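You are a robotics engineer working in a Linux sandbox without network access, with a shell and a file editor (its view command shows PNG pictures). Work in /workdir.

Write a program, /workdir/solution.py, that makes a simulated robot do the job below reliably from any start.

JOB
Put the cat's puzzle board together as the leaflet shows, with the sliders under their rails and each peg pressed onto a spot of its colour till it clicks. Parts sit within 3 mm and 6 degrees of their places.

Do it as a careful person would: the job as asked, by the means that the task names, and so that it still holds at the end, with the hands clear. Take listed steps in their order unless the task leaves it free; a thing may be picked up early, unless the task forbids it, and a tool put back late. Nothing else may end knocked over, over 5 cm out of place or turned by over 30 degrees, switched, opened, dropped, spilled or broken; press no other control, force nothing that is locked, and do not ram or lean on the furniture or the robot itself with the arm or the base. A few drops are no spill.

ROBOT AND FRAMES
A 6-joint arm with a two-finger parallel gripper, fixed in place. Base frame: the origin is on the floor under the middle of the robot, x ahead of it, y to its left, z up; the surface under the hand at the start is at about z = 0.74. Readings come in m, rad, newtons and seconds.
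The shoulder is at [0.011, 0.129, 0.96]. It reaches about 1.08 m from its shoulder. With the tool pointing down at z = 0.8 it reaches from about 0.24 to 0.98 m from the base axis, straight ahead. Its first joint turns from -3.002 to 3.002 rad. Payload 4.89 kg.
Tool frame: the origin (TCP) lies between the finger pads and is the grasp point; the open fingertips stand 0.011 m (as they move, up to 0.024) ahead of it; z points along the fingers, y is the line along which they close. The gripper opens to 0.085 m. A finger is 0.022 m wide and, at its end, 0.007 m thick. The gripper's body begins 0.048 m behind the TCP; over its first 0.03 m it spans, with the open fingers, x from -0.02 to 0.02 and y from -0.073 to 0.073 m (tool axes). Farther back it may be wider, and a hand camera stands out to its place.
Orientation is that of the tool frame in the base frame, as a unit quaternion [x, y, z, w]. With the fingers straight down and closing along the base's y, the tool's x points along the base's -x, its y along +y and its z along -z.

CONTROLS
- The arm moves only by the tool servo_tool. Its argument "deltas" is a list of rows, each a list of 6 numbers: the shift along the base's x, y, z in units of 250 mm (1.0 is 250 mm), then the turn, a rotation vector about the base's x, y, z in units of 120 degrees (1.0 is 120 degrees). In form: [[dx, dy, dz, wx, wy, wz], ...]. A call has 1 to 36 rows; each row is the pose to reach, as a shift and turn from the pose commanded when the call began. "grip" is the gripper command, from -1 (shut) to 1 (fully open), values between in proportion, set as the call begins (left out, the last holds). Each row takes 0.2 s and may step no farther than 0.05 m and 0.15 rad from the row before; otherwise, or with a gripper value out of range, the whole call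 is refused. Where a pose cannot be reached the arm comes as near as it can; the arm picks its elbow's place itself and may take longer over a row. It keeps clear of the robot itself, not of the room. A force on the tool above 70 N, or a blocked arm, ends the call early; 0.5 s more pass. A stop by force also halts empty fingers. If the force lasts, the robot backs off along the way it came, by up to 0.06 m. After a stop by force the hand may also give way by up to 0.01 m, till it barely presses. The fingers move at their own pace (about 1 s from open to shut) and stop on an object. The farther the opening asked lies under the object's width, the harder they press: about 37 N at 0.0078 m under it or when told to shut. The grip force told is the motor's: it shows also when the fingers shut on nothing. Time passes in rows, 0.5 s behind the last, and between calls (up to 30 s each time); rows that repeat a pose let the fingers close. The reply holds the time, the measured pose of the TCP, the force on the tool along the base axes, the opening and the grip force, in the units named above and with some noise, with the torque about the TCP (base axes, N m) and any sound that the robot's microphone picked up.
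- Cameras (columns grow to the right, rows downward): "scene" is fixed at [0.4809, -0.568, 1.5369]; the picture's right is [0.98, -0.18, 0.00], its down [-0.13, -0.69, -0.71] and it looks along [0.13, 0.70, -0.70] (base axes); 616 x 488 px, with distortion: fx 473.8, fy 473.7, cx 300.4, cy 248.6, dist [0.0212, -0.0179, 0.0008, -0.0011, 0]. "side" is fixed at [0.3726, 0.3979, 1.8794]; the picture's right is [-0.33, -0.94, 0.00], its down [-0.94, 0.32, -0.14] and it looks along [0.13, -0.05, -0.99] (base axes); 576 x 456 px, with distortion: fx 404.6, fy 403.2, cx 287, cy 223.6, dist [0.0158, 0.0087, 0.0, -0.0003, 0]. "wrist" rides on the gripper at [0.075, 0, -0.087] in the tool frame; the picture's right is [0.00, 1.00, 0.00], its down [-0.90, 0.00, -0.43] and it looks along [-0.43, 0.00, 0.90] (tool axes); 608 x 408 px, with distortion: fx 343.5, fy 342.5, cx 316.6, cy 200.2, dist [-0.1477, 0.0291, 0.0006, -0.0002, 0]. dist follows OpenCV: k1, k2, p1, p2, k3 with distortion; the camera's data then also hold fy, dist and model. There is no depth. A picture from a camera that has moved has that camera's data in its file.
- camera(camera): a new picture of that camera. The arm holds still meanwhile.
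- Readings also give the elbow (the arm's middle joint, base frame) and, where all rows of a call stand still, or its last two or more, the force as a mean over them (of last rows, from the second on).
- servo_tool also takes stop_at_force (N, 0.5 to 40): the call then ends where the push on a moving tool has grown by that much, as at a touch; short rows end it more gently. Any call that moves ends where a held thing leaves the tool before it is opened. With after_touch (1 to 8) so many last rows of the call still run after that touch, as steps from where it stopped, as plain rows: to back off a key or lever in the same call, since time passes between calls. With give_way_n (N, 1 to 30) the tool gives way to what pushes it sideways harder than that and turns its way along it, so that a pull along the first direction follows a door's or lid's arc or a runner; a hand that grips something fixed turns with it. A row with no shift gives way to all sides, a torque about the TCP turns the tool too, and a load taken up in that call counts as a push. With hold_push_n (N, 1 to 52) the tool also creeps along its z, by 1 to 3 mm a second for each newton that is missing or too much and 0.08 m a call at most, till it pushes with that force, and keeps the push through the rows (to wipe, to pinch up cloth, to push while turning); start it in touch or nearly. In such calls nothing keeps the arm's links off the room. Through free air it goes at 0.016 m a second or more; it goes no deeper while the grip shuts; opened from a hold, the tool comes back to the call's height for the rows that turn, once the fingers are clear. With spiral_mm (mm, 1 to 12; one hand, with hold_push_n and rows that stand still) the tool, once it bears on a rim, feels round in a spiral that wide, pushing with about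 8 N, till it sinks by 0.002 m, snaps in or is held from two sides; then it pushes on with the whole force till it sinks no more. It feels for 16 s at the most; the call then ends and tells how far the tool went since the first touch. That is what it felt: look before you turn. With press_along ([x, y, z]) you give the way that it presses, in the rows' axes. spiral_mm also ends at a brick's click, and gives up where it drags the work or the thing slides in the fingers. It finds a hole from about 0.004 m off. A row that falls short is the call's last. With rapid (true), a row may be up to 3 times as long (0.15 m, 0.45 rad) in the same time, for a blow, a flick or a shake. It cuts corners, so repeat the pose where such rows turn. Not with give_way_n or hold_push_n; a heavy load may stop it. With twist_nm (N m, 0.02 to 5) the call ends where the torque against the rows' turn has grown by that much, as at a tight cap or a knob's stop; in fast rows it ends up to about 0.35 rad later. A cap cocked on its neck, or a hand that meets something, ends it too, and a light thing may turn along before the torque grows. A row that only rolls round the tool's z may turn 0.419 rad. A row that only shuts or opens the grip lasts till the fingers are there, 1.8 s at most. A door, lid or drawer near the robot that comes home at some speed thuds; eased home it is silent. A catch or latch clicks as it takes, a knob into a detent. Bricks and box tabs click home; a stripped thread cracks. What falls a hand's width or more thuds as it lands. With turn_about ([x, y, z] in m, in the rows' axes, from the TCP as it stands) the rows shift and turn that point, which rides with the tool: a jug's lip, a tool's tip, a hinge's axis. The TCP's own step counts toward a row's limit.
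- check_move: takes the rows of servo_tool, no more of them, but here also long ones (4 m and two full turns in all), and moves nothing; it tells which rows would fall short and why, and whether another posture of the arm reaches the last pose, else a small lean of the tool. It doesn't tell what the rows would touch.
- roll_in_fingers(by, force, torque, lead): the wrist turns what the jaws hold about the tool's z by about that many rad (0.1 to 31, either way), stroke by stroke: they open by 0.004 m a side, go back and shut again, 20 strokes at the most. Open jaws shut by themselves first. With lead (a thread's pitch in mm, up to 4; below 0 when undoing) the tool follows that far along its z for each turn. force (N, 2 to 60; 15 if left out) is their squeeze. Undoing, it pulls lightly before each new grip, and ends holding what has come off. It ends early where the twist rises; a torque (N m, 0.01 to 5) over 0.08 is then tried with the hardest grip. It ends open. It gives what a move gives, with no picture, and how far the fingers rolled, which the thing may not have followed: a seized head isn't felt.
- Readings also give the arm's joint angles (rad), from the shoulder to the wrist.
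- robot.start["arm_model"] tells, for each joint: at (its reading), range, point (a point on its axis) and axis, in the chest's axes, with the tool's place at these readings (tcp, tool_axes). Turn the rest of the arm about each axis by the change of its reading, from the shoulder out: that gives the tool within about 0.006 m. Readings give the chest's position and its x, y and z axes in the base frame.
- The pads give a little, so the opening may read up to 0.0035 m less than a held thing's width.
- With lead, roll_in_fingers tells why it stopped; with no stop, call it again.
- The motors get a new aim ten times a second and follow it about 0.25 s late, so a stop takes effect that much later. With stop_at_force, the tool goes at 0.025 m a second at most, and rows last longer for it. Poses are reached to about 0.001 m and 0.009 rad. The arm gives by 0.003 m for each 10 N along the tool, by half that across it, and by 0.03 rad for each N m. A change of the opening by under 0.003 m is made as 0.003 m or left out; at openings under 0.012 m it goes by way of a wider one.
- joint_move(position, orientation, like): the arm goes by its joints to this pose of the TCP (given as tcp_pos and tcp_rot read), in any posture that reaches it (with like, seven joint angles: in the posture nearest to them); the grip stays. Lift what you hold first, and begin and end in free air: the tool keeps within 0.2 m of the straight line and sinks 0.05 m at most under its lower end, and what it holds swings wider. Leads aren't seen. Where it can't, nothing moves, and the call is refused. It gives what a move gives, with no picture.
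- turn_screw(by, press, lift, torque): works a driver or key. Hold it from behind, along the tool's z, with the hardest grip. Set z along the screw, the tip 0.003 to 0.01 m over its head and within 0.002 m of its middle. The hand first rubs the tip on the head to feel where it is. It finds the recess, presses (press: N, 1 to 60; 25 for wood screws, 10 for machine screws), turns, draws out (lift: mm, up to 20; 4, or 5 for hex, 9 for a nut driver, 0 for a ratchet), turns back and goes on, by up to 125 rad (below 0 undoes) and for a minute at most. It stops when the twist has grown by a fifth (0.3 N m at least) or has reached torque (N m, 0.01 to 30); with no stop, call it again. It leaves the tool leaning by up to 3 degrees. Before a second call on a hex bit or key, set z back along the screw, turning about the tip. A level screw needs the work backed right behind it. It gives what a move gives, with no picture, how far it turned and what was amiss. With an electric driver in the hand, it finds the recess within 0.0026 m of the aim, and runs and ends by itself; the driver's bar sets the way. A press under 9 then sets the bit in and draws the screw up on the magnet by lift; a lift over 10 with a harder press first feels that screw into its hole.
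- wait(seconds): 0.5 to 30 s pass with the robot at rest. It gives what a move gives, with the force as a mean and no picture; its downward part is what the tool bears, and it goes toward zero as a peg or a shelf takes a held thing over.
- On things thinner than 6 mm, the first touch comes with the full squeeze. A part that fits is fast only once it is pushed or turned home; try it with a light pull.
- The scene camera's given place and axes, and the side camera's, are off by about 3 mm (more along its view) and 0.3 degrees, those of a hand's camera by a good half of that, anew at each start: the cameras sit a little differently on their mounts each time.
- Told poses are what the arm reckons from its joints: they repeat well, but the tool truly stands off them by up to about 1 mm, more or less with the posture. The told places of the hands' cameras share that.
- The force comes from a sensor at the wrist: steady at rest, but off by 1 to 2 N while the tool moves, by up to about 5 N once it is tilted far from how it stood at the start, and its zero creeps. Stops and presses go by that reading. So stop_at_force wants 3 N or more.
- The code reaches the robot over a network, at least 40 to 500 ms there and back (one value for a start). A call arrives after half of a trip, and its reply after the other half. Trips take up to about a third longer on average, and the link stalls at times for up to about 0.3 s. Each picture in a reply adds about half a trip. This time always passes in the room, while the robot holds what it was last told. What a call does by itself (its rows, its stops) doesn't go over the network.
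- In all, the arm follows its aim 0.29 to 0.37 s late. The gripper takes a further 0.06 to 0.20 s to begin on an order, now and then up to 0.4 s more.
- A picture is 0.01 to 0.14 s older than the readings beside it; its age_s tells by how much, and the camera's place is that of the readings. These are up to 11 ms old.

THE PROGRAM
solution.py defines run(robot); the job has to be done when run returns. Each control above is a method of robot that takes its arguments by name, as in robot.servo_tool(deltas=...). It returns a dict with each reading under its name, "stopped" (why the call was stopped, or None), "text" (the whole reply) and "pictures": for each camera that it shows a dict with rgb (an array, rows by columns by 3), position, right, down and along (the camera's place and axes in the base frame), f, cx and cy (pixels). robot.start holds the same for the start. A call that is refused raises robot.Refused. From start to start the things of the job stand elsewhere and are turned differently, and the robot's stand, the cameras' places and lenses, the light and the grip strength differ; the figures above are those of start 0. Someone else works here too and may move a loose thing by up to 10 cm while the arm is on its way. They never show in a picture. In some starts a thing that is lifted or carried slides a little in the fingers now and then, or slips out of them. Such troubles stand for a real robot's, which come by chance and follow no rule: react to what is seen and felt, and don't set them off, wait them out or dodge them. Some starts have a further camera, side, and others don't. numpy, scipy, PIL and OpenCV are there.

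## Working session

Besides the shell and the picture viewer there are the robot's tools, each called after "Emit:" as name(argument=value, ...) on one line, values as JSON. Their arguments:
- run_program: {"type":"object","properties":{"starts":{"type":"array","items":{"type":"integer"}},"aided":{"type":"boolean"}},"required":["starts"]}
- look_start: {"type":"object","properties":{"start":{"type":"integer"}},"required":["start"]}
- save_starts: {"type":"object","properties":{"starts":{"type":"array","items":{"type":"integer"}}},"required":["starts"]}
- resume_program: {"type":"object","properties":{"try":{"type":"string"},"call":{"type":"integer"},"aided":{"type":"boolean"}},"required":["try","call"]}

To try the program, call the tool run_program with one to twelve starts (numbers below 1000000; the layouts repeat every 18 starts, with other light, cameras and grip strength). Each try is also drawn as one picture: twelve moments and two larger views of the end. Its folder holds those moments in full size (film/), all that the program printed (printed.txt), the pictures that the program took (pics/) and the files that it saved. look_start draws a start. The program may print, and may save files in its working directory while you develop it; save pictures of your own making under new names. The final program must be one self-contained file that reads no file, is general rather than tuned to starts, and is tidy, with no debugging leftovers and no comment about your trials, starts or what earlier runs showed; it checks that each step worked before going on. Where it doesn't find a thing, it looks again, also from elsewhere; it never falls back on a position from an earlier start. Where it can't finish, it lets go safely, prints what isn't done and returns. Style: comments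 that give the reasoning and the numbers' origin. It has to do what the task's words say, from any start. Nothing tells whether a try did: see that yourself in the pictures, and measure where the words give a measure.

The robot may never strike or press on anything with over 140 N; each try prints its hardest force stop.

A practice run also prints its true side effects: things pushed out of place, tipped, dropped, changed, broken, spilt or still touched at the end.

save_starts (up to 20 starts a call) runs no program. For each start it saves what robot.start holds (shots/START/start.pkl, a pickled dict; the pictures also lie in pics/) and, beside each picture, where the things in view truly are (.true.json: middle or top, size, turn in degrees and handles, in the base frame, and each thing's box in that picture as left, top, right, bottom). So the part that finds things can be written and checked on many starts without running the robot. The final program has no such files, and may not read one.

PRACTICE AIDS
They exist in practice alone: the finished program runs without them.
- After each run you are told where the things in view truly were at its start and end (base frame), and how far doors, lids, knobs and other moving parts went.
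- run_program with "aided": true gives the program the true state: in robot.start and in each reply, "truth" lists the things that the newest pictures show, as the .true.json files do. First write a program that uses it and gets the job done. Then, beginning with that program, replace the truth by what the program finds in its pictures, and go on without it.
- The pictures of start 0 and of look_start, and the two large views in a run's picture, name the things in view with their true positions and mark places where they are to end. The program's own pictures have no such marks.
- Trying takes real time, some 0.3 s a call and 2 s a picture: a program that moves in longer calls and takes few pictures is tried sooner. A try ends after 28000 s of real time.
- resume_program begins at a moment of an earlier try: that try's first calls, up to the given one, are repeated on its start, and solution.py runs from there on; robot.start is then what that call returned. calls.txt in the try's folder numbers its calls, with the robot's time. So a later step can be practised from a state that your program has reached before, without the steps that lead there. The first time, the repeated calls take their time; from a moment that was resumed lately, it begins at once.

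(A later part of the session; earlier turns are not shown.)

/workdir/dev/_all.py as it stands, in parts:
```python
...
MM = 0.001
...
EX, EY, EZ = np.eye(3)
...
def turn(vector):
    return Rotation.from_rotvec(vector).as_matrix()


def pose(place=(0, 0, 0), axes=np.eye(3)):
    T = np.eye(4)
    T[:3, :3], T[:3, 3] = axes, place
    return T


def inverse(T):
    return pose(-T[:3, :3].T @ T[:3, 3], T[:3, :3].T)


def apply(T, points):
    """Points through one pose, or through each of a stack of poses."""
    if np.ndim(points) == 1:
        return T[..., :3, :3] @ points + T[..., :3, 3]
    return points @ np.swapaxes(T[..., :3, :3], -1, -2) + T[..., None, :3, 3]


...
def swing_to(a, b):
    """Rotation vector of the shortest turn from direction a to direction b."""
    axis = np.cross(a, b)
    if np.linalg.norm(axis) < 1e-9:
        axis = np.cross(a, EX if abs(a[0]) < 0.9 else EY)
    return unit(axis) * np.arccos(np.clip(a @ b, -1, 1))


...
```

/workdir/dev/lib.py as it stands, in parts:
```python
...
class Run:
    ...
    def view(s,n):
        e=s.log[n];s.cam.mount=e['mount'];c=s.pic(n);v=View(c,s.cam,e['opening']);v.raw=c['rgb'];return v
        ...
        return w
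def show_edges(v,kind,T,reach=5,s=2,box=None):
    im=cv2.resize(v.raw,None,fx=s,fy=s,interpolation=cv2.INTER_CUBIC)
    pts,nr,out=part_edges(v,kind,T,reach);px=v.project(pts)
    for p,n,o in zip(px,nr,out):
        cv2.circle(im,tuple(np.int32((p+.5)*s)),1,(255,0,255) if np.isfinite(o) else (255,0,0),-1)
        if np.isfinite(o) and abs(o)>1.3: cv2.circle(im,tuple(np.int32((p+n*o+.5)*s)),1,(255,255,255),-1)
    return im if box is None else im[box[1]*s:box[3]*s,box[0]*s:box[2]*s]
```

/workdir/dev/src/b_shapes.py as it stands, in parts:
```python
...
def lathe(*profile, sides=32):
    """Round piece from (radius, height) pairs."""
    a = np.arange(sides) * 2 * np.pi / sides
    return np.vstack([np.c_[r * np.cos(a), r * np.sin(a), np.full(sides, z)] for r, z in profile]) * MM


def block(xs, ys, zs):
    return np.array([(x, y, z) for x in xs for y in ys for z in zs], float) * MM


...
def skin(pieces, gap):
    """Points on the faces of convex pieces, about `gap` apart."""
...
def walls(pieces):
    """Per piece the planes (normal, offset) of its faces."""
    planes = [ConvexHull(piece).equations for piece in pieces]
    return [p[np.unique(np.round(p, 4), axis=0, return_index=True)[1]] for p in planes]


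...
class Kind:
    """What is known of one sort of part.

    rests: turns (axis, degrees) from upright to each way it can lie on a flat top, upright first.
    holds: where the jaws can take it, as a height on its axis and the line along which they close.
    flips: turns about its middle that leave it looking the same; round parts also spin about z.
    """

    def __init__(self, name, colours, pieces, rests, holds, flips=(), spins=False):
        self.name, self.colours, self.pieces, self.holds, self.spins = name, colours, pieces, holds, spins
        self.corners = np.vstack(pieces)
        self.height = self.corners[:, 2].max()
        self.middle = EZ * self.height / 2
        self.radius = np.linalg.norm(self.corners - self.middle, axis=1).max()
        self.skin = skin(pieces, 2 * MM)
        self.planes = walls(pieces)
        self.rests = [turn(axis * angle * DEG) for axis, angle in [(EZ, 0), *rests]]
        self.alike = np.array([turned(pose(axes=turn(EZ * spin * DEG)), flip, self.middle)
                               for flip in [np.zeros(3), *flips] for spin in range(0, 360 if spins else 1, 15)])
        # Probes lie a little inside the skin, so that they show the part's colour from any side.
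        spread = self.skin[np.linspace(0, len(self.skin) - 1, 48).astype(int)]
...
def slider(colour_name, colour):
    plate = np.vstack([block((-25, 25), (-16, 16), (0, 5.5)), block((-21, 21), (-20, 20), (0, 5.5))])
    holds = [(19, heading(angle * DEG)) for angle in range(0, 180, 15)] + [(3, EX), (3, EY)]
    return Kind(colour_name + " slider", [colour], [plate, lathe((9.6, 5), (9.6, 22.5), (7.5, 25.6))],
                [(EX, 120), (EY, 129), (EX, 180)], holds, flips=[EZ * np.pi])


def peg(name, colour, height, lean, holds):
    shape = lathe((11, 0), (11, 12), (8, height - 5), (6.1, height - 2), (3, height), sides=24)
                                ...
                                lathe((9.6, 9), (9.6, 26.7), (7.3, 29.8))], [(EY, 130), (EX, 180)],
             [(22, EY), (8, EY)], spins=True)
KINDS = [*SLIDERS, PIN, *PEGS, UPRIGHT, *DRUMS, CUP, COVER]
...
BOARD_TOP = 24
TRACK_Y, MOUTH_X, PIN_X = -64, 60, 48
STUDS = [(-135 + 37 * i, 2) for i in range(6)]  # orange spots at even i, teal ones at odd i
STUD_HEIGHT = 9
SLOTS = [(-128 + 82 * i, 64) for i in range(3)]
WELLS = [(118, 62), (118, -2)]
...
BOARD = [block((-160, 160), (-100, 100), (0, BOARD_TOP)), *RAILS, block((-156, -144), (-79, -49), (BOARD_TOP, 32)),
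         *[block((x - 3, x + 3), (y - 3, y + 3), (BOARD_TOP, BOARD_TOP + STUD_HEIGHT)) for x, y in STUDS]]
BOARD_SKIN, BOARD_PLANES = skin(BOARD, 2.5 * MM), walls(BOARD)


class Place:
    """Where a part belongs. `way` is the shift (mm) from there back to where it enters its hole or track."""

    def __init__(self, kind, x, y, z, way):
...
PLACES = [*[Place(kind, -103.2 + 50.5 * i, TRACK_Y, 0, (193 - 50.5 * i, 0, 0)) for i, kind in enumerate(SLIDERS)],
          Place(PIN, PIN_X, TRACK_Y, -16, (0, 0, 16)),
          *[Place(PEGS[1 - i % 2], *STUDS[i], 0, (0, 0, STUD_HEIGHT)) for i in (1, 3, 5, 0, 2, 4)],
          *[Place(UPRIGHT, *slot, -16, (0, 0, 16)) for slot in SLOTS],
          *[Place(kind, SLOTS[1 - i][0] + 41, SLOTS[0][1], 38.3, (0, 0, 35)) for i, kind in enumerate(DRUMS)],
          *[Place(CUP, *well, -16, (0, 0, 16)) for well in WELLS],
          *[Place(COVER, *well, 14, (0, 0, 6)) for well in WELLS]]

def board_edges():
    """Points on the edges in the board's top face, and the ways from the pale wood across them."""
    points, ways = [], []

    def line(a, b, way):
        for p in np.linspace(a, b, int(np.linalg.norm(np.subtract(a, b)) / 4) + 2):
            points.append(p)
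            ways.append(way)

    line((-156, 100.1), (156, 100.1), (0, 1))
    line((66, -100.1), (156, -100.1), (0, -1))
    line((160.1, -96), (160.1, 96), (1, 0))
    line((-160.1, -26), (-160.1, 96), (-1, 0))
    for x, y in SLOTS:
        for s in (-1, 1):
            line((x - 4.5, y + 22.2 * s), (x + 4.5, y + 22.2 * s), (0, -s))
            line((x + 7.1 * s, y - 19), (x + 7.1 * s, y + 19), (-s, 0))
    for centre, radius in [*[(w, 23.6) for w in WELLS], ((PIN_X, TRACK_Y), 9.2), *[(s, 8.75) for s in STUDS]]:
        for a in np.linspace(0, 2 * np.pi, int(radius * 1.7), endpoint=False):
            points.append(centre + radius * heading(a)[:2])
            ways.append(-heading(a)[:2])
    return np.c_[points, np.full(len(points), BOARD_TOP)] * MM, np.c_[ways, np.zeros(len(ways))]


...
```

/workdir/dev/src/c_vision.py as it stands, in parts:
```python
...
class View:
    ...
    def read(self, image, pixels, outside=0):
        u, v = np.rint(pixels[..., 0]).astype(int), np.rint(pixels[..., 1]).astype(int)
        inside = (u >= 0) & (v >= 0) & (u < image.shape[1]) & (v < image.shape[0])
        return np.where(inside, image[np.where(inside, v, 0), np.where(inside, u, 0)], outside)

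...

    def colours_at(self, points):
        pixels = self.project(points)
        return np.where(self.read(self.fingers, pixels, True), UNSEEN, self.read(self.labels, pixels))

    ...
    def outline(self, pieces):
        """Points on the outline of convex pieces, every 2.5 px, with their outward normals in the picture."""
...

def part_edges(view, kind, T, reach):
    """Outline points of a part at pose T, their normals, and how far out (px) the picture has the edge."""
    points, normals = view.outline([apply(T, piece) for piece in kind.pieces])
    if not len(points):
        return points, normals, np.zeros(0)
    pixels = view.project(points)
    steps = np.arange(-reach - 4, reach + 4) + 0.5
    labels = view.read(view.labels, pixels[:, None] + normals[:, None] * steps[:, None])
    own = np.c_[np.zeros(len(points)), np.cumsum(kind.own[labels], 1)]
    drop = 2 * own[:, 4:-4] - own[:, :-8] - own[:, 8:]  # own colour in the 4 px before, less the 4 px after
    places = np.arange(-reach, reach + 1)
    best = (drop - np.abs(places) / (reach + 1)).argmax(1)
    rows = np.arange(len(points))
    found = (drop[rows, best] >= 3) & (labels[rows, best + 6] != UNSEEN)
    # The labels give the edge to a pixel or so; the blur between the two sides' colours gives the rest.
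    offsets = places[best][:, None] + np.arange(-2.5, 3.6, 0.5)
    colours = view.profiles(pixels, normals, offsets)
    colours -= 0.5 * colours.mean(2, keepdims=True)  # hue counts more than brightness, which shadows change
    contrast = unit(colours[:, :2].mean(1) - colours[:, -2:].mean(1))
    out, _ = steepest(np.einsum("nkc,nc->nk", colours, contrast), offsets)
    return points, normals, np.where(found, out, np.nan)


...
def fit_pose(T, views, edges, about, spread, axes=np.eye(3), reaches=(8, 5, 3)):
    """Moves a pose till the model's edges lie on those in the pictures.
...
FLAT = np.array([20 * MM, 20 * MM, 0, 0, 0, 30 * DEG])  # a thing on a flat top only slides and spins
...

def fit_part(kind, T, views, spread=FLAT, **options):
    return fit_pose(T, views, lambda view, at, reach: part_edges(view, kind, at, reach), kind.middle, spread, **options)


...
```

View /workdir/dev/v/p.png

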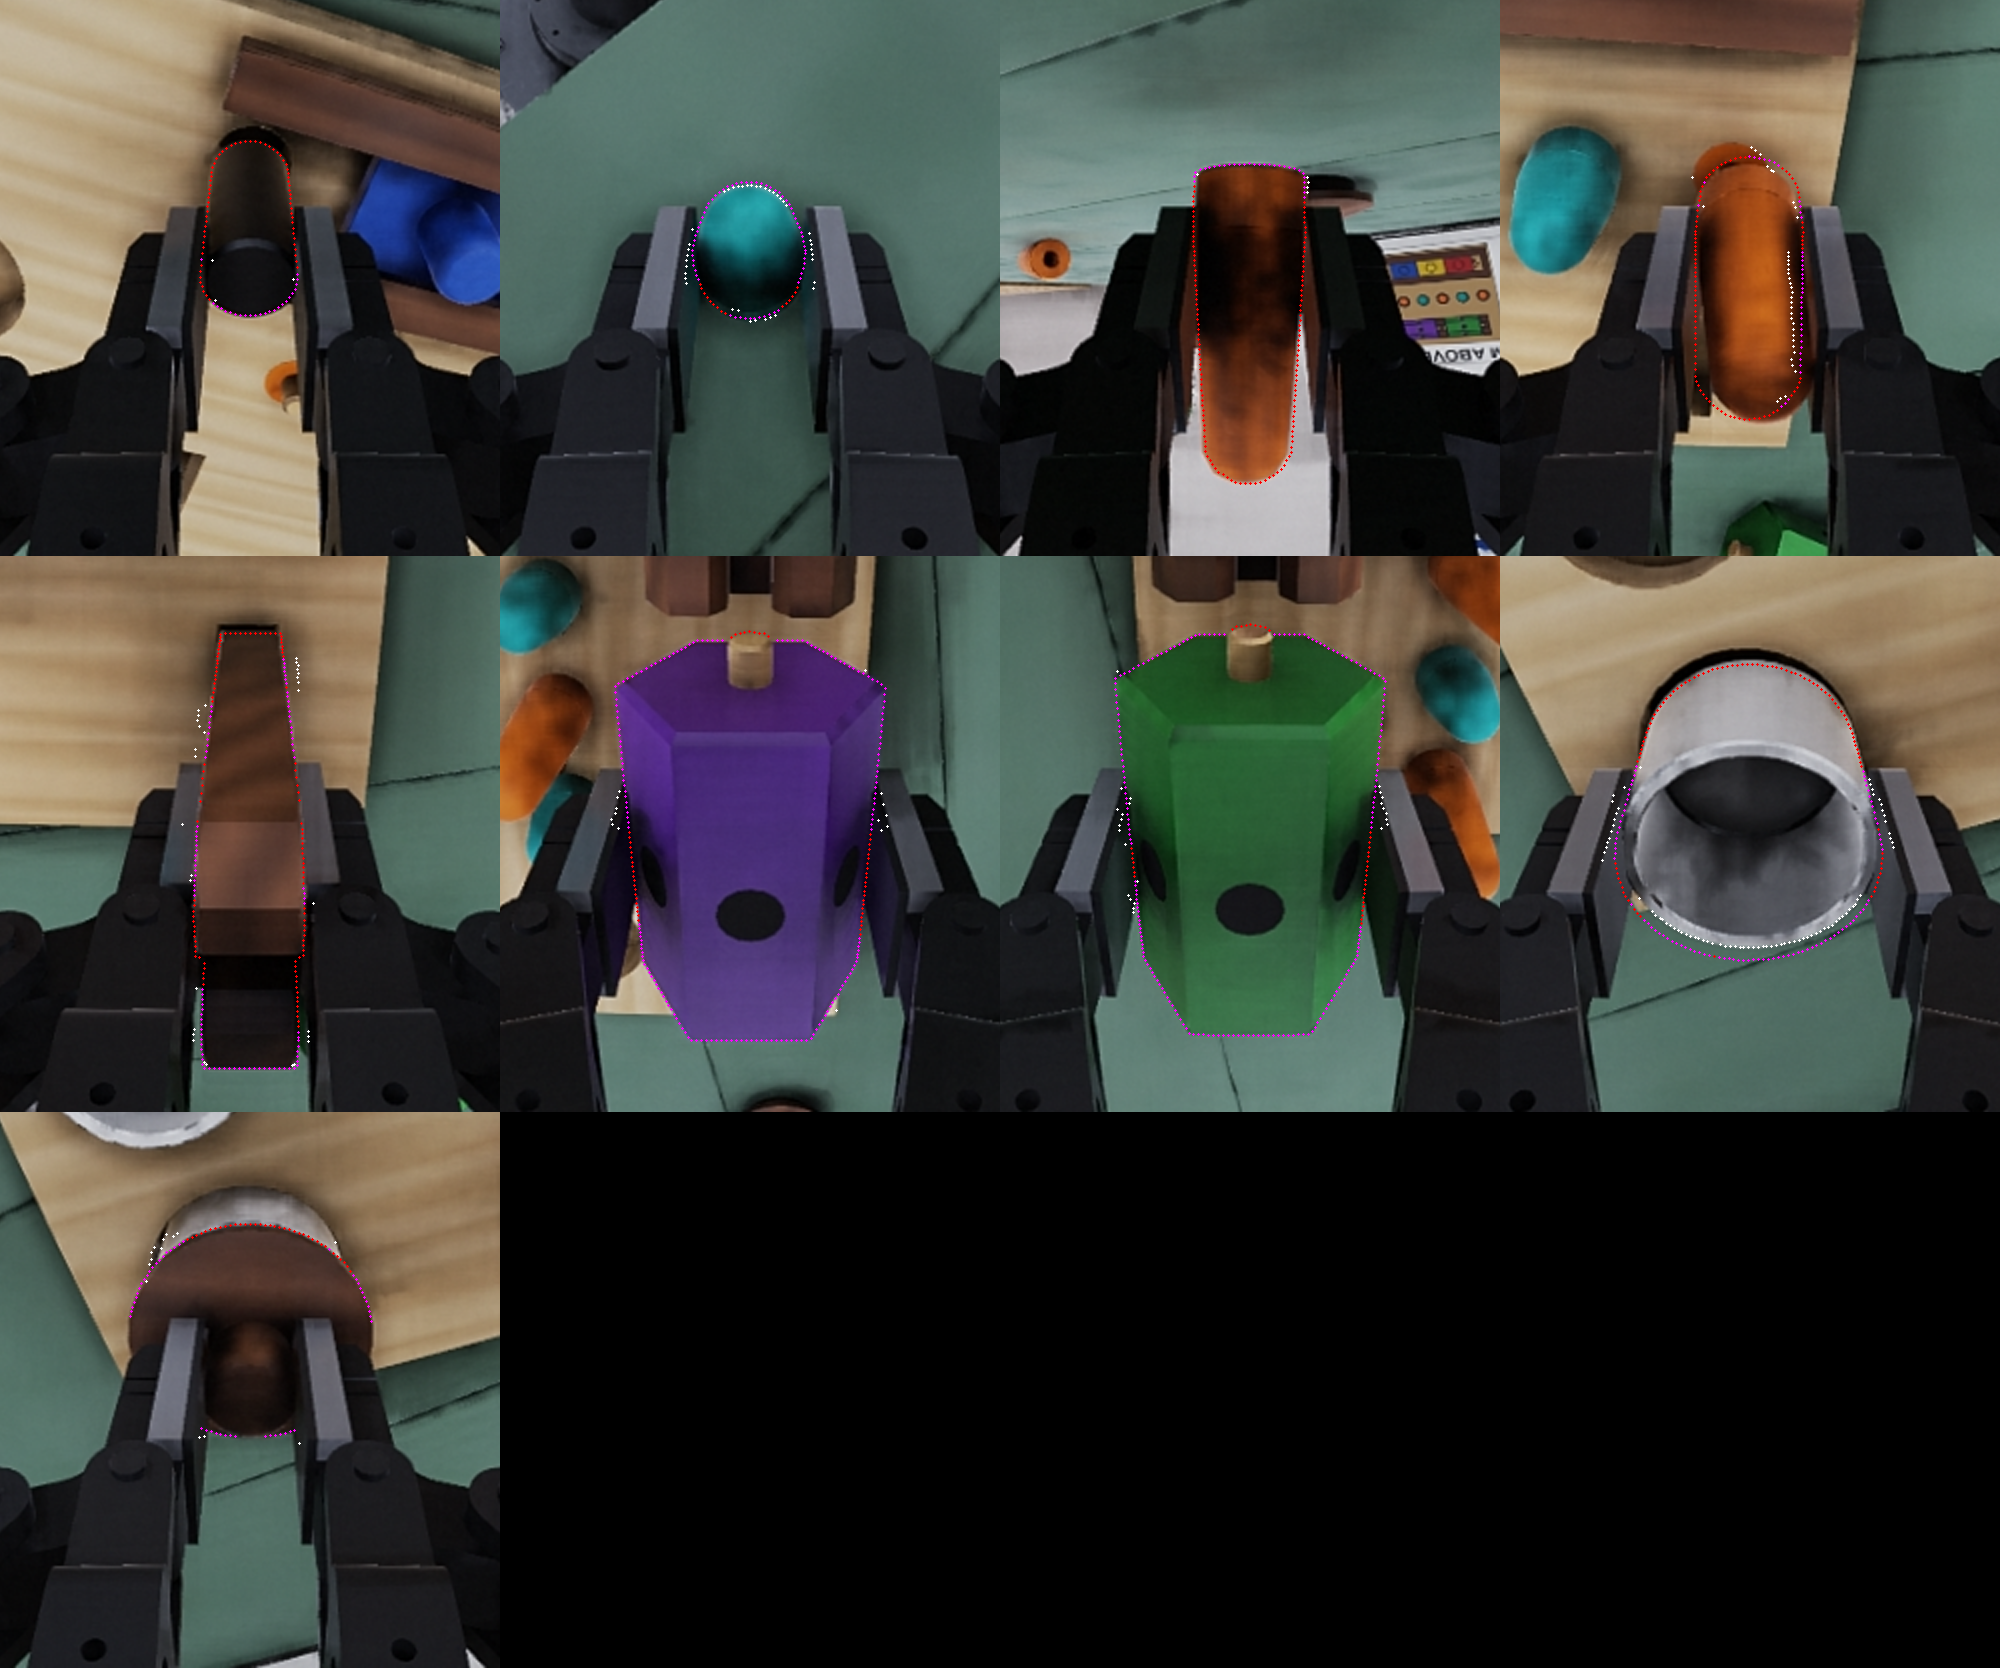

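```bash
cd /workdir/runs/007_start17; awk '/^== stop pin/,/^== teal/' printed.txt | cut -c1-230 | sed -n 9,40p; echo ......; awk '$1>=135 && $1<=152 || (/#/ && p) {print; p=1; next} {p=0}' printed.txt | cut -c1-330 | head -40
```

```text
  100 t=159.2 rows 1 {'grip': -1.0} p=[ 743.2 -350.2  793.9] F=[0.9, -0.4, 1.1] o=18.0/38.9 mean force: [0.58, -0.51, 0.72]
  101 t=160.1 rows 1  p=[ 742.9 -350.1  811. ] F=[0.3, 0.5, -1.0] o=18.0/38.4 
  102 t=163.0 rows 11  p=[601.  -23.4 847.7] F=[0.3, -0.8, -0.7] o=18.0/38.1 
  103 picture
  # in hand stop pin d=[-0.7  0.1  0.4] r=[ 0.1 -0.  -0. ] 0.36 90.0
  # board  d=[ 0.1 -0.3  0. ] r=[ 0.   0.  -0.1] 0.99 164.0
  104 t=164.3 rows 2  p=[600.8 -24.9 822.9] F=[0.3, -0.5, 0.6] o=18.0/38.1 
  105 picture
  # in hand stop pin d=[-0.3  0.5  0.1] r=[ 0.  -0.  -0.1] 0.22 91.0
  # board  d=[0.  0.4 0. ] r=[0. 0. 0.] 1.0 124.0
  106 t=165.4 rows 1  p=[601.5 -23.3 820.5] F=[0.3, -0.8, 0.0] o=18.0/38.8 
  107 t=166.3 rows 1  p=[600.8 -23.  820.6] F=[0.2, -0.3, 0.0] o=18.0/38.6 
  108 t=167.2 rows 1  p=[600.8 -23.  820.5] F=[0.2, -0.2, 0.3] o=18.0/38.4 
  109 t=168.1 rows 1  p=[601.4 -24.4 820.4] F=[0.1, -0.1, 0.4] o=18.0/38.5 
  110 t=170.1 rows 6 {'stop_at_force': 6} p=[600.9 -23.8 800.6] F=[0.9, -0.7, 0.6] o=18.0/38.6 stopped in row 6: the force on the tool changed by as much as was asked; the commanded pose now lies on the row's line, as far along as
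  # touch True d=[-0.1 -0.4 -1.3] r=[0. 0. 0.]
  111 t=171.2 rows 1 {'grip': -0.29} p=[600.9 -23.8 800.6] F=[0.0, -0.3, 0.3] o=30.3/0.0 mean force: [0.18, -0.35, 0.27]
  112 t=172.5 rows 3  p=[601.1 -23.1 845.6] F=[0.7, 0.0, -0.4] o=30.3/0.1 
  113 picture
  # board  d=[-0.2 -0.2  0. ] r=[ 0.  0. -0.] 0.99 169.0
  # placed stop pin d=[ 0.6  0.5 -2.5] r=[ 0.2 -1.2  0.1] 0.44 64.0

== teal peg t=172.5 call 113 cost 3.4 w 22 tilt 50>50 last False at [ 557. -266.  753.]
......
  135 t=207.8 rows 1  p=[ 517.9 -269.2  787.4] F=[0.0, 0.1, -0.1] o=22.1/39.2 
  136 t=211.0 rows 12  p=[689.2 109.8 835. ] F=[0.1, -0.5, 0.0] o=22.1/38.8 
  137 picture
  # in hand teal peg d=[-1.3  0.2 -0.1] r=[ 0.2  0.4 -0.6] 0.89 94.0
  # board  d=[1. 0. 0.] r=[0.  0.  0.2] 1.0 153.0
  138 t=212.2 rows 2  p=[688.3 109.9 810.5] F=[-0.1, -0.4, 0.4] o=22.1/38.9 
  139 picture
  # in hand teal peg d=[0.1 0.  0.1] r=[0.1 0.6 0.7] 0.75 95.0
  # board  d=[-0.1 -0.   0. ] r=[ 0.  0. -0.] 1.0 120.0
  140 t=213.3 rows 1  p=[688.8 109.8 807.6] F=[-0.3, -0.1, 0.7] o=22.1/38.8 
  141 t=214.2 rows 1  p=[688.9 109.8 807.8] F=[-0.7, -0.4, 0.7] o=22.1/38.9 
  142 t=215.1 rows 1  p=[687.4 108.8 807.6] F=[0.3, 0.0, 0.1] o=22.1/39.2 
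  143 t=216.0 rows 1  p=[689.5 110.3 807.9] F=[0.0, -0.1, 0.6] o=22.1/38.6 
  144 t=217.2 rows 5 {'stop_at_force': 6} p=[688.5 110.4 806.3] F=[0.2, -0.6, 0.9] o=22.1/38.4 stopped in row 3: the force on the tool changed by as much as was asked; the commanded pose now lies on the row's line, as far along as the tool got
  # touch True d=[ 0.1  0.7 10. ] r=[ 0. -0.  0.]
  145 t=223.6 rows 10 {'hold_push_n': 45, 'spiral_mm': 3} p=[690.7 108.  788.2] F=[-2.2, 1.7, 4.6] o=21.8/38.9 mean force: [-0.76, -0.03, 12.77] | the tool went since the first touch: [0.002, -0.0025, -0.0178] | heard: snap | stopped in row 10: it sank and bears again, or is held from two sides; the commanded pose is now the mea
  # pushed  d=[ 2.3 -1.7 -8.1] r=[ 0. -0.  0.]
  146 t=224.7 rows 2 {'stop_at_force': 3} p=[690.7 108.  788.2] F=[0.6, 1.0, 1.6] o=21.8/38.7 stopped in row 2: the force on the tool changed by as much as was asked; the commanded pose now lies on the row's line, as far along as the tool got
  147 t=226.0 rows 1 {'grip': -0.2} p=[690.7 108.  788.2] F=[0.2, 0.5, 0.6] o=34.3/0.0 mean force: [0.29, 0.47, 1.02]
  148 t=227.2 rows 3  p=[690.8 107.9 833.1] F=[0.4, 0.1, -0.4] o=34.3/0.0 
  149 picture
  # board  d=[ 0.2 -0.   0. ] r=[0. 0. 0.] 1.0 156.0
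  # placed teal peg d=[ 0.9  1.7 -1.4] r=[-1.1 -0.2  1.3] 1.0 71.0
  150 t=231.3 rows 12 {'grip': 1.0} p=[ 745.6 -206.9  810. ] F=[-3.4, -0.6, 0.9] o=85.3/0.1 
  151 picture
  # board  d=[-0.2  0.4  0. ] r=[ 0.   0.  -0.1] 0.81 42.0
  # pick teal peg d=[-0.3 -0.4  0. ] r=[ 0.  -0.   0.1]
  152 t=233.4 rows 1 {'grip': -0.25} p=[ 745.7 -206.9  810.2] F=[-3.6, -0.5, 1.4] o=31.6/0.0 mean force: [-3.32, -0.62, 1.14]
```

```bash
cd /workdir/runs/007_start17; grep -E "^==|# touch|# pushed|# slid|# placed|# down" printed.txt | cut -c1-120
```

```text
== red slider t=37.8 call 19 cost 0.3 w 19 tilt 0>0 last True at [ 572. -602.  740.]
  # touch True d=[-0.3  0.3 -0.5] r=[-0. -0.  0.]
  # slid False d=[ 0.3  0.  -0.5] r=[-0.  0.  0.]
  # placed red slider d=[ 0.  -1.1 -0.1] r=[-0.5  1.4  0.6] 0.53 125.0
== yellow slider t=83.7 call 45 cost 0.2 w 19 tilt 0>0 last True at [ 481. -231.  740.]
  # touch True d=[ 0.2  0.2 -0.2] r=[-0. -0. -0.]
  # slid False d=[-0.5 -0.5  0.2] r=[-0. -0. -0.]
  # placed yellow slider d=[ 0.5 -0.6 -3.1] r=[ 1.1 -1.6 -0.4] 0.51 123.0
== blue slider t=116.4 call 70 cost 0.2 w 19 tilt 0>0 last True at [ 828. -325.  740.]
  # touch True d=[-0.1  0.  -0.2] r=[-0.  0.  0.]
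  # slid False d=[-0.5  0.8 -0.2] r=[-0.  0.  0.]
  # placed blue slider d=[-1.  -0.9 -0.9] r=[0.3 0.3 0.2] 0.55 124.0
== stop pin t=148.2 call 94 cost 0.3 w 18 tilt 0>0 last True at [ 743. -350.  740.]
  # touch True d=[-0.1 -0.4 -1.3] r=[0. 0. 0.]
  # placed stop pin d=[ 0.6  0.5 -2.5] r=[ 0.2 -1.2  0.1] 0.44 64.0
== teal peg t=172.5 call 113 cost 3.4 w 22 tilt 50>50 last False at [ 557. -266.  753.]
  # down True d=[ 0.2  0.5 -0.1] r=[0. 0. 0.]
== teal peg t=196.5 call 127 cost 0.3 w 22 tilt 0>0 last True at [ 518. -270.  741.]
  # touch True d=[ 0.1  0.7 10. ] r=[ 0. -0.  0.]
  # pushed  d=[ 2.3 -1.7 -8.1] r=[ 0. -0.  0.]
  # placed teal peg d=[ 0.9  1.7 -1.4] r=[-1.1 -0.2  1.3] 1.0 71.0
== teal peg t=227.2 call 149 cost 3.5 w 22 tilt 50>50 last False at [ 820. -242.  753.]
  # down True d=[-0.3  0.1  0.6] r=[-0. -0.  0.]
== teal peg t=248.9 call 163 cost 0.3 w 22 tilt 0>0 last True at [726. 258. 740.]
  # touch True d=[ 0.3 -1.4  7.9] r=[-0. -0. -0.]
  # pushed  d=[ 0.8 -1.4 -8.7] r=[-0. -0. -0.]
  # placed teal peg d=[ 0.9  0.7 -1.7] r=[-1.  -0.3 -0.8] 1.0 71.0
== teal peg t=279.6 call 186 cost 3.5 w 22 tilt 50>50 last False at [ 848. -425.  753.]
  # down True d=[ 0.2  0.4 -1.5] r=[-0.  0. -0.]
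== teal peg t=302.3 call 200 cost 0.3 w 22 tilt 0>0 last True at [ 526. -458.  740.]
  # touch True d=[ 0.6 -1.   6.4] r=[0. 0. 0.]
  # pushed  d=[ 1.8 -2.5 -8.8] r=[0.4 1.1 0.5]
  # placed teal peg d=[ 0.7  1.1 -2.2] r=[-1.2 -0.4  0.1] 1.0 70.0
== orange peg t=337.1 call 222 cost 3.0 w 22 tilt 44>50 last False at [ 599. -225.  752.]
  # down True d=[-0.4  0.3  1.3] r=[-0. -0. -0.]
== orange peg t=359.5 call 236 cost 0.1 w 21 tilt 4>0 last True at [ 594. -229.  740.]
  # touch True d=[-0.4  0.7 10. ] r=[ 0.  0. -0.]
  # pushed  d=[ 0.7 -2.  -0.8] r=[ 0.  0. -0.]
  # placed orange peg d=[ 1.9  5.3 -0.6] r=[ 2.2 -2.4 -0.6] 0.87 84.0
== orange peg t=394.9 call 260 cost 3.0 w 22 tilt 44>50 last False at [ 552. -365.  752.]
  # down True d=[ 0.1 -0.5  0.3] r=[ 0. -0.  0.]
== orange peg t=416.4 call 274 cost 0.1 w 21 tilt 1>0 last True at [ 591. -285.  741.]
  # touch True d=[ 0.3 -0.6  7.4] r=[-0. -0.  0.]
  # pushed  d=[ 0.2 -1.8  0.7] r=[1.6 1.6 0.3]
  # placed orange peg d=[-4.4  1.   1.2] r=[ 1.4  5.8 -1.5] 0.98 81.0
== orange peg t=453.8 call 296 cost 5.1 w 22 tilt 4>4 last False at [ 741. -434.  752.]
  # down True d=[ 0.  -0.1  1.6] r=[-0.  0. -0.]
== orange peg t=477.2 call 311 cost 3.0 w 22 tilt 44>50 last False at [ 577. -214.  752.]
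  # down True d=[0.1 0.3 1.6] r=[-0. -0.  0.]
== orange peg t=499.4 call 326 cost 0.1 w 21 tilt 0>0 last True at [ 599. -232.  739.]
  # touch True d=[ 0.5 -0.5  9.1] r=[0. 0. 0.]
  # pushed  d=[-1.6 -1.1 -1.5] r=[0. 0. 0.]
  # placed orange peg d=[ 4.7  1.  -0. ] r=[ 3.  -4.5 -0.2] 0.93 82.0
== upright t=530.4 call 349 cost 0.0 w 14 tilt 0>0 last True at [615. 228. 740.]
  # touch True d=[ 0.2 -0.7 -0.4] r=[-0. -0.  0.]
  # placed upright d=[-1.2  1.5  0.2] r=[ 1.4  0.9 -0.1] 0.74 123.0
== upright t=557.1 call 370 cost 0.0 w 14 tilt 0>0 last True at [677. 352. 740.]
  # touch True d=[ 0.4 -0.4 -0.2] r=[ 0.  0. -0.]
  # placed upright d=[-0.4  0.2  0.5] r=[0.4 0.  0.2] 0.67 125.0
== upright t=582.5 call 391 cost 0.4 w 14 tilt 0>0 last True at [898. 374. 740.]
  # touch True d=[ 0.1 -0.3 20.8] r=[ 0. -0. -0.]
  # pushed  d=[1.1 2.8 3.6] r=[ 0. -0. -0.]
  # placed upright d=[-0.2  0.2  0.2] r=[ 1.1  0.3 -0.2] 0.78 117.0
== purple drum t=623.9 call 416 cost 0.1 w 44 tilt 0>0 last True at [495. 111. 740.]
  # touch True d=[ 0.3 -0.5 -1.4] r=[ 0. -0. -0.]
  # placed purple drum d=[-0.7 -0.1 -1.2] r=[-2.8  0.1  0.1] 0.72 179.0
== green drum t=648.5 call 436 cost 0.1 w 44 tilt 0>0 last True at [890. 157. 740.]
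  # touch True d=[-0.2  0.2 -1.5] r=[-0.  0. -0.]
  # placed green drum d=[-0.9 -2.7 -1.4] r=[-8.2 -0.2  0.2] 0.69 178.0
== cup t=674.2 call 456 cost 0.0 w 46 tilt 0>0 last True at [546. 248. 740.]
  # touch True d=[0.5 0.5 2.4] r=[ 0. -0. -0.]
  # placed cup d=[-0.9  0.9 -0.9] r=[ 2.3 -0.2 -0.6] 0.63 127.0
== cup t=698.9 call 476 cost 0.0 w 46 tilt 0>0 last True at [551. 339. 740.]
  # touch True d=[ 0.2  0.5 14.3] r=[ 0.  0. -0.]
  # pushed  d=[ 1.2 -2.6 -1.6] r=[ 0.  0. -0.]
  # placed cup d=[ 1.3  3.4 -1.5] r=[ 4.5 -0.4 -0.1] 0.6 126.0
== cover t=733.3 call 499 cost 0.1 w 19 tilt 0>0 last True at [ 708. -269.  740.]
  # touch True d=[0.7 0.2 4.9] r=[-0. -0. -0.]
  # pushed  d=[ 1.8 -2.7 -1.2] r=[-0. -0. -0.]
  # placed cover d=[ 0.5 -0.   3.1] r=[ 1.6 -5.4  0.1] 0.54 120.0
== cover t=765.9 call 521 cost 0.1 w 19 tilt 0>0 last True at [ 644. -444.  740.]
  # touch True d=[ 0.2 -0.8 -1.5] r=[ 0.  0. -0.]
  # placed cover d=[ 0.2 -0.8  0.5] r=[ 7.3 -0.6 -0.7] 0.65 118.0
```

```bash
cd /workdir/dev; python - <<'E'
from lib import *
R=Run('007_start17')
last={}
for n,e in R.log.items():
    for t in e['truth'] or []:
        if n>=520: last[(t['name'] if 'name' in t else str(t))]=t
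print(R.log[540]['truth'][:3])
E
grep -n "in hand" /workdir/runs/007_start17/printed.txt | sed -n '28,60p' | cut -c1-110
```

```text
[{'name': 'puzzle board', 'centre': [0.674, 0.012, 0.758], 'size': [0.32, 0.2, 0.035], 'yaw': -99.0, 'tilt': 0, 'foot_top_z': [0.74, 0.775]}, {'name': 'red slider', 'centre': [0.627, 0.125, 0.777], 'size': [0.05, 0.04, 0.026], 'yaw': 81.0, 'tilt': 0, 'foot_top_z': [0.764, 0.79]}, {'name': 'yellow slider', 'centre': [0.619, 0.075, 0.777], 'size': [0.05, 0.04, 0.026], 'yaw': 81.0, 'tilt': 0, 'foot_top_z': [0.764, 0.79]}]
533:  # in hand upright d=[-0.4  0.3 -0.8] r=[ 0.  -0.4 -0.2] 0.57 201.0
537:  # in hand upright d=[ 5.3 -0.4 -1.4] r=[ 0.3  3.1 -0.3] 0.35 211.0
565:  # in hand upright d=[-0.3  0.2 -0.6] r=[ 0.  -0.7 -0.1] 0.59 201.0
569:  # in hand upright d=[ 1.  -0.1 -0.6] r=[0.1 0.2 0.3] 0.3 205.0
599:  # in hand upright d=[0.8 0.1 0. ] r=[0.1 0.  0.3] 0.52 204.0
603:  # in hand upright d=[ 4.  -0.8  0.7] r=[ 0.6  2.7 -0.1] 0.41 208.0
633:  # in hand purple drum d=[ 0.1  0.2 -0.4] r=[ 0.  -0.1 -0. ] 0.71 229.0
637:  # in hand purple drum d=[ 0. -0. -0.] r=[0. 0. 0.] 0.71 229.0
664:  # in hand green drum d=[ 0.6  0.3 -0.7] r=[ 0.   0.1 -0.1] 0.73 231.0
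668:  # in hand green drum d=[ 0.  0. -0.] r=[0.  0.1 0. ] 0.73 231.0
695:  # in hand cup d=[3.1 0.2 0.1] r=[-0.  -1.   0.1] 0.32 180.0
699:  # in hand cup d=[ 3.6  0.2 -0.4] r=[ 0.  -1.1 -0.4] 0.36 181.0
727:  # in hand cup d=[ 0.9  0.5 -1. ] r=[ 0.1 -0.5  0.2] 0.21 180.0
731:  # in hand cup d=[ 2.6  0.5 -2.8] r=[ 0.1 -1.7  0.4] 0.27 183.0
761:  # in hand cover d=[-0.   0.2 -0.4] r=[-0.   0.  -0.2] 0.87 84.0
765:  # in hand cover d=[ 0.3  0.  -0.2] r=[-0.  -0.5 -0.8] 0.4 90.0
794:  # in hand cover d=[-0.2  0.3 -0.3] r=[ 0.   0.  -1.5] 0.79 82.0
798:  # in hand cover d=[ 0.3 -0.1  0.1] r=[-0.  -1.2  0.4] 0.42 89.0
```

```bash
cd /workdir/dev; cp -r src src_007; python - <<'E'
import re
def sub(f,a,b,n=1):
    s=open(f).read(); assert s.count(a)>=1,(f,a); open(f,'w').write(s.replace(a,b) if n==0 else s.replace(a,b,n))
f='src/b_shapes.py'
sub(f,'''    flips: turns about its middle that leave it looking the same; round parts also spin about z.
    """

    def __init__(self, name, colours, pieces, rests, holds, flips=(), spins=False):
        self.name, self.colours, self.pieces, self.holds, self.spins = name, colours, pieces, holds, spins
''','''    flips: turns about its middle that leave it looking the same; round parts also spin about z.
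    squat: whether it falls back on its foot when let go at a slant of 40 degrees.
    """

    def __init__(self, name, colours, pieces, rests, holds, flips=(), spins=False, squat=False):
        self.name, self.colours, self.pieces, self.holds = name, colours, pieces, holds
        self.spins, self.squat = spins, squat
''')
sub(f,"holds, flips=[EZ * np.pi])\n\n\ndef peg","holds, flips=[EZ * np.pi], squat=True)\n\n\ndef peg")
sub(f,"[(22, EY), (8, EY)], spins=True)","[(22, EY), (8, EY)], spins=True, squat=True)")
sub(f,"TRACK_Y, MOUTH_X, PIN_X = -64, 60, 48\n","HOLE_DEPTH = 17  # of the slots, the wells and the pin's hole\nTRACK_Y, MOUTH_X, PIN_X = -64, 60, 48\n")
sub(f,"TRACK_Y, -16, (0, 0, 16))","TRACK_Y, -HOLE_DEPTH, (0, 0, HOLE_DEPTH))")
sub(f,"*slot, -16, (0, 0, 16))","*slot, -HOLE_DEPTH, (0, 0, HOLE_DEPTH))")
sub(f,"*well, -16, (0, 0, 16))","*well, -HOLE_DEPTH, (0, 0, HOLE_DEPTH))")
sub(f,"38.3, (0, 0, 35))","37, (0, 0, 35))")
sub(f,"*well, 14, (0, 0, 6))","*well, 13, (0, 0, 6))")
sub(f,'''BOARD_SKIN, BOARD_PLANES = skin(BOARD, 2.5 * MM), walls(BOARD)
''','''BOARD_SKIN, BOARD_PLANES = skin(BOARD, 2.5 * MM), walls(BOARD)
RINGS = [*[(well, 23.6) for well in WELLS], ((PIN_X, TRACK_Y), 9.2), *[(stud, 8.75) for stud in STUDS]]  # holes, spots
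# Whatever on the board isn't pale wood, and so could be taken for a part.
MARKS = [*BOARD[1:], *[lathe((radius, BOARD_TOP)) + np.r_[centre, 0] * MM for centre, radius in RINGS],
         *[block((x - 7, x + 7), (y - 22, y + 22), (BOARD_TOP,)) for x, y in SLOTS]]
''')
sub(f,"in [*[(w, 23.6) for w in WELLS], ((PIN_X, TRACK_Y), 9.2), *[(s, 8.75) for s in STUDS]]:","in RINGS:")

f='src/c_vision.py'
sub(f,'''    def colours_at(self, points):''','''    def hidden(self, points, solids):
        """Which points lie behind or deep in a solid; each solid is a pose and its pieces' planes."""
        behind = np.zeros(len(points), bool)
        for T, planes in solids:
            eye, ends = apply(inverse(T), self.eye[:3, 3]), apply(inverse(T), points)
            for p in planes:
                a, b = p[:, :3] @ eye + p[:, 3] + 0.7 * MM, ends @ p[:, :3].T + p[:, 3] + 0.7 * MM
                crossing = a / np.where(a == b, 1, a - b)  # share of the line of sight at which it meets each plane
                enter = np.where(a > 0, np.where(b < 0, crossing, np.inf), 0).max(1)
                behind |= enter < np.where((a <= 0) & (b > 0), crossing, 1).min(1)
        return behind

    def colours_at(self, points):''')
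sub(f,'''def part_edges(view, kind, T, reach):
    """Outline points of a part at pose T, their normals, and how far out (px) the picture has the edge."""
    points, normals = view.outline([apply(T, piece) for piece in kind.pieces])
''','''def part_edges(view, kind, solids, T, reach):
    """Outline points of a part at pose T, their normals, and how far out (px) the picture has the edge."""
    points, normals = view.outline([apply(T, piece) for piece in kind.pieces])
    seen = ~view.hidden(points, solids)
    points, normals = points[seen], normals[seen]
''')
sub(f,'''def fit_part(kind, T, views, spread=FLAT, **options):
    return fit_pose(T, views, lambda view, at, reach: part_edges(view, kind, at, reach), kind.middle, spread, **options)
''','''def fit_part(kind, T, views, solids, spread=FLAT, **options):
    """The part's pose and the agreement, as from fit_pose; `solids` are the things that may hide it."""
    found, agreement, _ = fit_pose(T, views, lambda view, at, reach: part_edges(view, kind, solids, at, reach),
                                   kind.middle, spread, **options)
    if kind.spins:  # its spin can't be seen, so it stays as it was
        found = pose(found[:3, 3], turn(swing_to(T[:3, 2], found[:3, 2])) @ T[:3, :3])
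    return found, agreement
''')
sub('lib.py',"part_edges(v,kind,T,reach)","part_edges(v,kind,solids,T,reach)")
sub('lib.py',"def show_edges(v,kind,T,reach=5,s=2,box=None):","def show_edges(v,kind,T,reach=5,s=2,box=None,solids=()):")
E
cat t1.py t2.py
```

```text
from lib import *
def truthcmp(w,truth):
    out=[]
    for t in truth:
        n=t['name']
        if 'board' in n:
            c=apply(w.board,np.array([0,0,0.0175]));out.append(f"board d={np.round((c-t['centre'])*1000,1)} yaw {np.degrees(np.arctan2(w.board[1,0],w.board[0,0])):.2f}/{t['yaw']}");continue
        ks=[p for p in w.parts if all(x in n for x in p.kind.name.split()) and not(p.kind is CUP and 'cover' in n)]
        if not ks: out.append('MISSING '+n);continue
        p=min(ks,key=lambda p:np.linalg.norm(p.middle-t['centre']));d=np.linalg.norm(p.middle-t['centre'])*1000
        tilt=np.degrees(np.arccos(min(1,p.pose[2,2])))
        if d>2.5 or abs(tilt-t['tilt'])>3: out.append(f"{n} off {d:.1f} tilt {tilt:.0f}/{t['tilt']}")
    return out
if __name__=='__main__':
  W={};import _all,os;_all.DEBUG=bool(os.environ.get("D"))
  for s in map(int,sys.argv[1:]):
    P=loadp(f'006_start{s}');t0=time.time()
    cams,V=mkviews(P)
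    truth={ (t['name'],tuple(t['centre'])):t for c in P for t in (c.get('truth') or [])}.values()
    w=World()
    b0=find_board([v for v,c in zip(V[:3],P) if c['cam']!='side']);t1=time.time()
    w.board=find_board(V[9:12]);t2=time.time()
    print(s,'rough',np.round((b0[:2,3]-w.board[:2,3])*1000),np.round(np.degrees(turn_between(b0,w.board)[2])))
    w.board,ag,n=fit_board(w.board,V[9:12],[],reaches=(12,8,5))
    w.board=calibrate(cams['wrist'],w.board,V[3:12],[]);t3=time.time()
    print('  mount',cams['wrist'].mount[:3,3]*1000,np.degrees(turn_between(np.eye(4),cams['wrist'].mount)),ag,n,fit_board(w.board,V[9:12],[])[1:])
    w.map_table(V[3:12]);t4=time.time()
    w.search(V[3:12]);t5=time.time()
    print('  times',np.diff([t0,t1,t2,t3,t4,t5]).round(1),len(w.parts),[ (k.name,sum(p.kind is k for p in w.parts)) for k in KINDS if sum(p.kind is k for p in w.parts)!={'upright':3,'teal peg':3,'orange peg':3,'cup':2,'cover':2}.get(k.name,1)],None if w.leaflet is None else w.leaflet[:2,3])
    print('  ',truthcmp(w,truth))
    im=np.array(P[0]['rgb']).copy()
    for p in w.parts: draw(im,V[0],p.pieces)
    draw(im,V[0],[apply(w.board,BOARD[0])])
    if w.leaflet is not None: draw(im,V[0],[apply(w.leaflet,LEAFLET[0])])
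    for m,col in((w.table,(0,255,255)),(w.tall,(255,0,0))):
        e=m&~(cv2.erode(m.astype(np.uint8),disc(1))>0)
        for u,v in V[0].project(FLOOR[e]).round().astype(int): cv2.circle(im,(int(u),int(v)),1,col,-1)
    W[s]=im
    pickle.dump(dict(board=w.board,leaflet=w.leaflet,table=w.table,tall=w.tall,parts=[(KINDS.index(p.kind),p.pose) for p in w.parts]),open(f'/workdir/dev/world{s}.pkl','wb'))
  grid(list(W.values()),3)
from lib import *
def loadw(s):
    d=pickle.load(open(f'/workdir/dev/world{s}.pkl','rb'));w=World()
    w.board,w.leaflet,w.table,w.tall=d['board'],d['leaflet'],d['table'],d['tall'];w.parts=[Part(KINDS[i],T) for i,T in d['parts']]
    return w
tilt=lambda T:int(round(np.degrees(np.arccos(min(1,-T[2,2])))))
if __name__=='__main__':
  t0=time.time();print([(k.name,len(grips(k)[0])) for k in KINDS],time.time()-t0,[len(c) for c in hand_clouds(30)])
  for s in map(int,sys.argv[1:]):
    w=loadw(s);L=Linkage(pickle.load(open(f'/workdir/shots/{s}/start.pkl','rb')));n=0;t0=time.time();out=[]
    for pl in PLACES:
        goal=w.board@pl.pose;shifts=[np.zeros(3),w.board[:3,:3]@pl.way,w.board[:3,:3]@pl.way+EZ*0.03]
        cands=sorted([p for p in w.parts if p.kind is pl.kind and not p.place],key=lambda p:np.linalg.norm(p.middle-goal[:3,3]))
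        txt=pl.kind.name+':'
        for p in cands:
            for it in range(4):
                m=Planner(L,w,p).first_move(goal,shifts)
                if m is None: txt+=f' NONE@{p.middle[:2]}';break
                n+=1;txt+=f' [{m.cost:.1f} w{m.width*1000:.0f} t{tilt(m.start@m.grip)}>{tilt(m.end@m.grip)} sp{L.solve(m.start@m.grip)[1]*1000:.0f}]'
                p.pose=m.end
                if m.last: p.place=pl;break
                k=np.argmax([r[2]@m.end[2,:3] if not p.kind.spins else -abs(r[2,2]-m.end[2,2]) for r in p.kind.rests])
                p.pose=max(m.end@p.kind.alike,key=lambda T:T[2,:3]@p.kind.rests[k][2])
            if p.place: break
        if txt.count('[')!=(2 if pl.kind in PEGS else 1) or 'NONE' in txt or '>0' not in txt: out.append(txt)
    print(s,n,'moves',round(time.time()-t0),'s\n  '+'\n  '.join(out))
```

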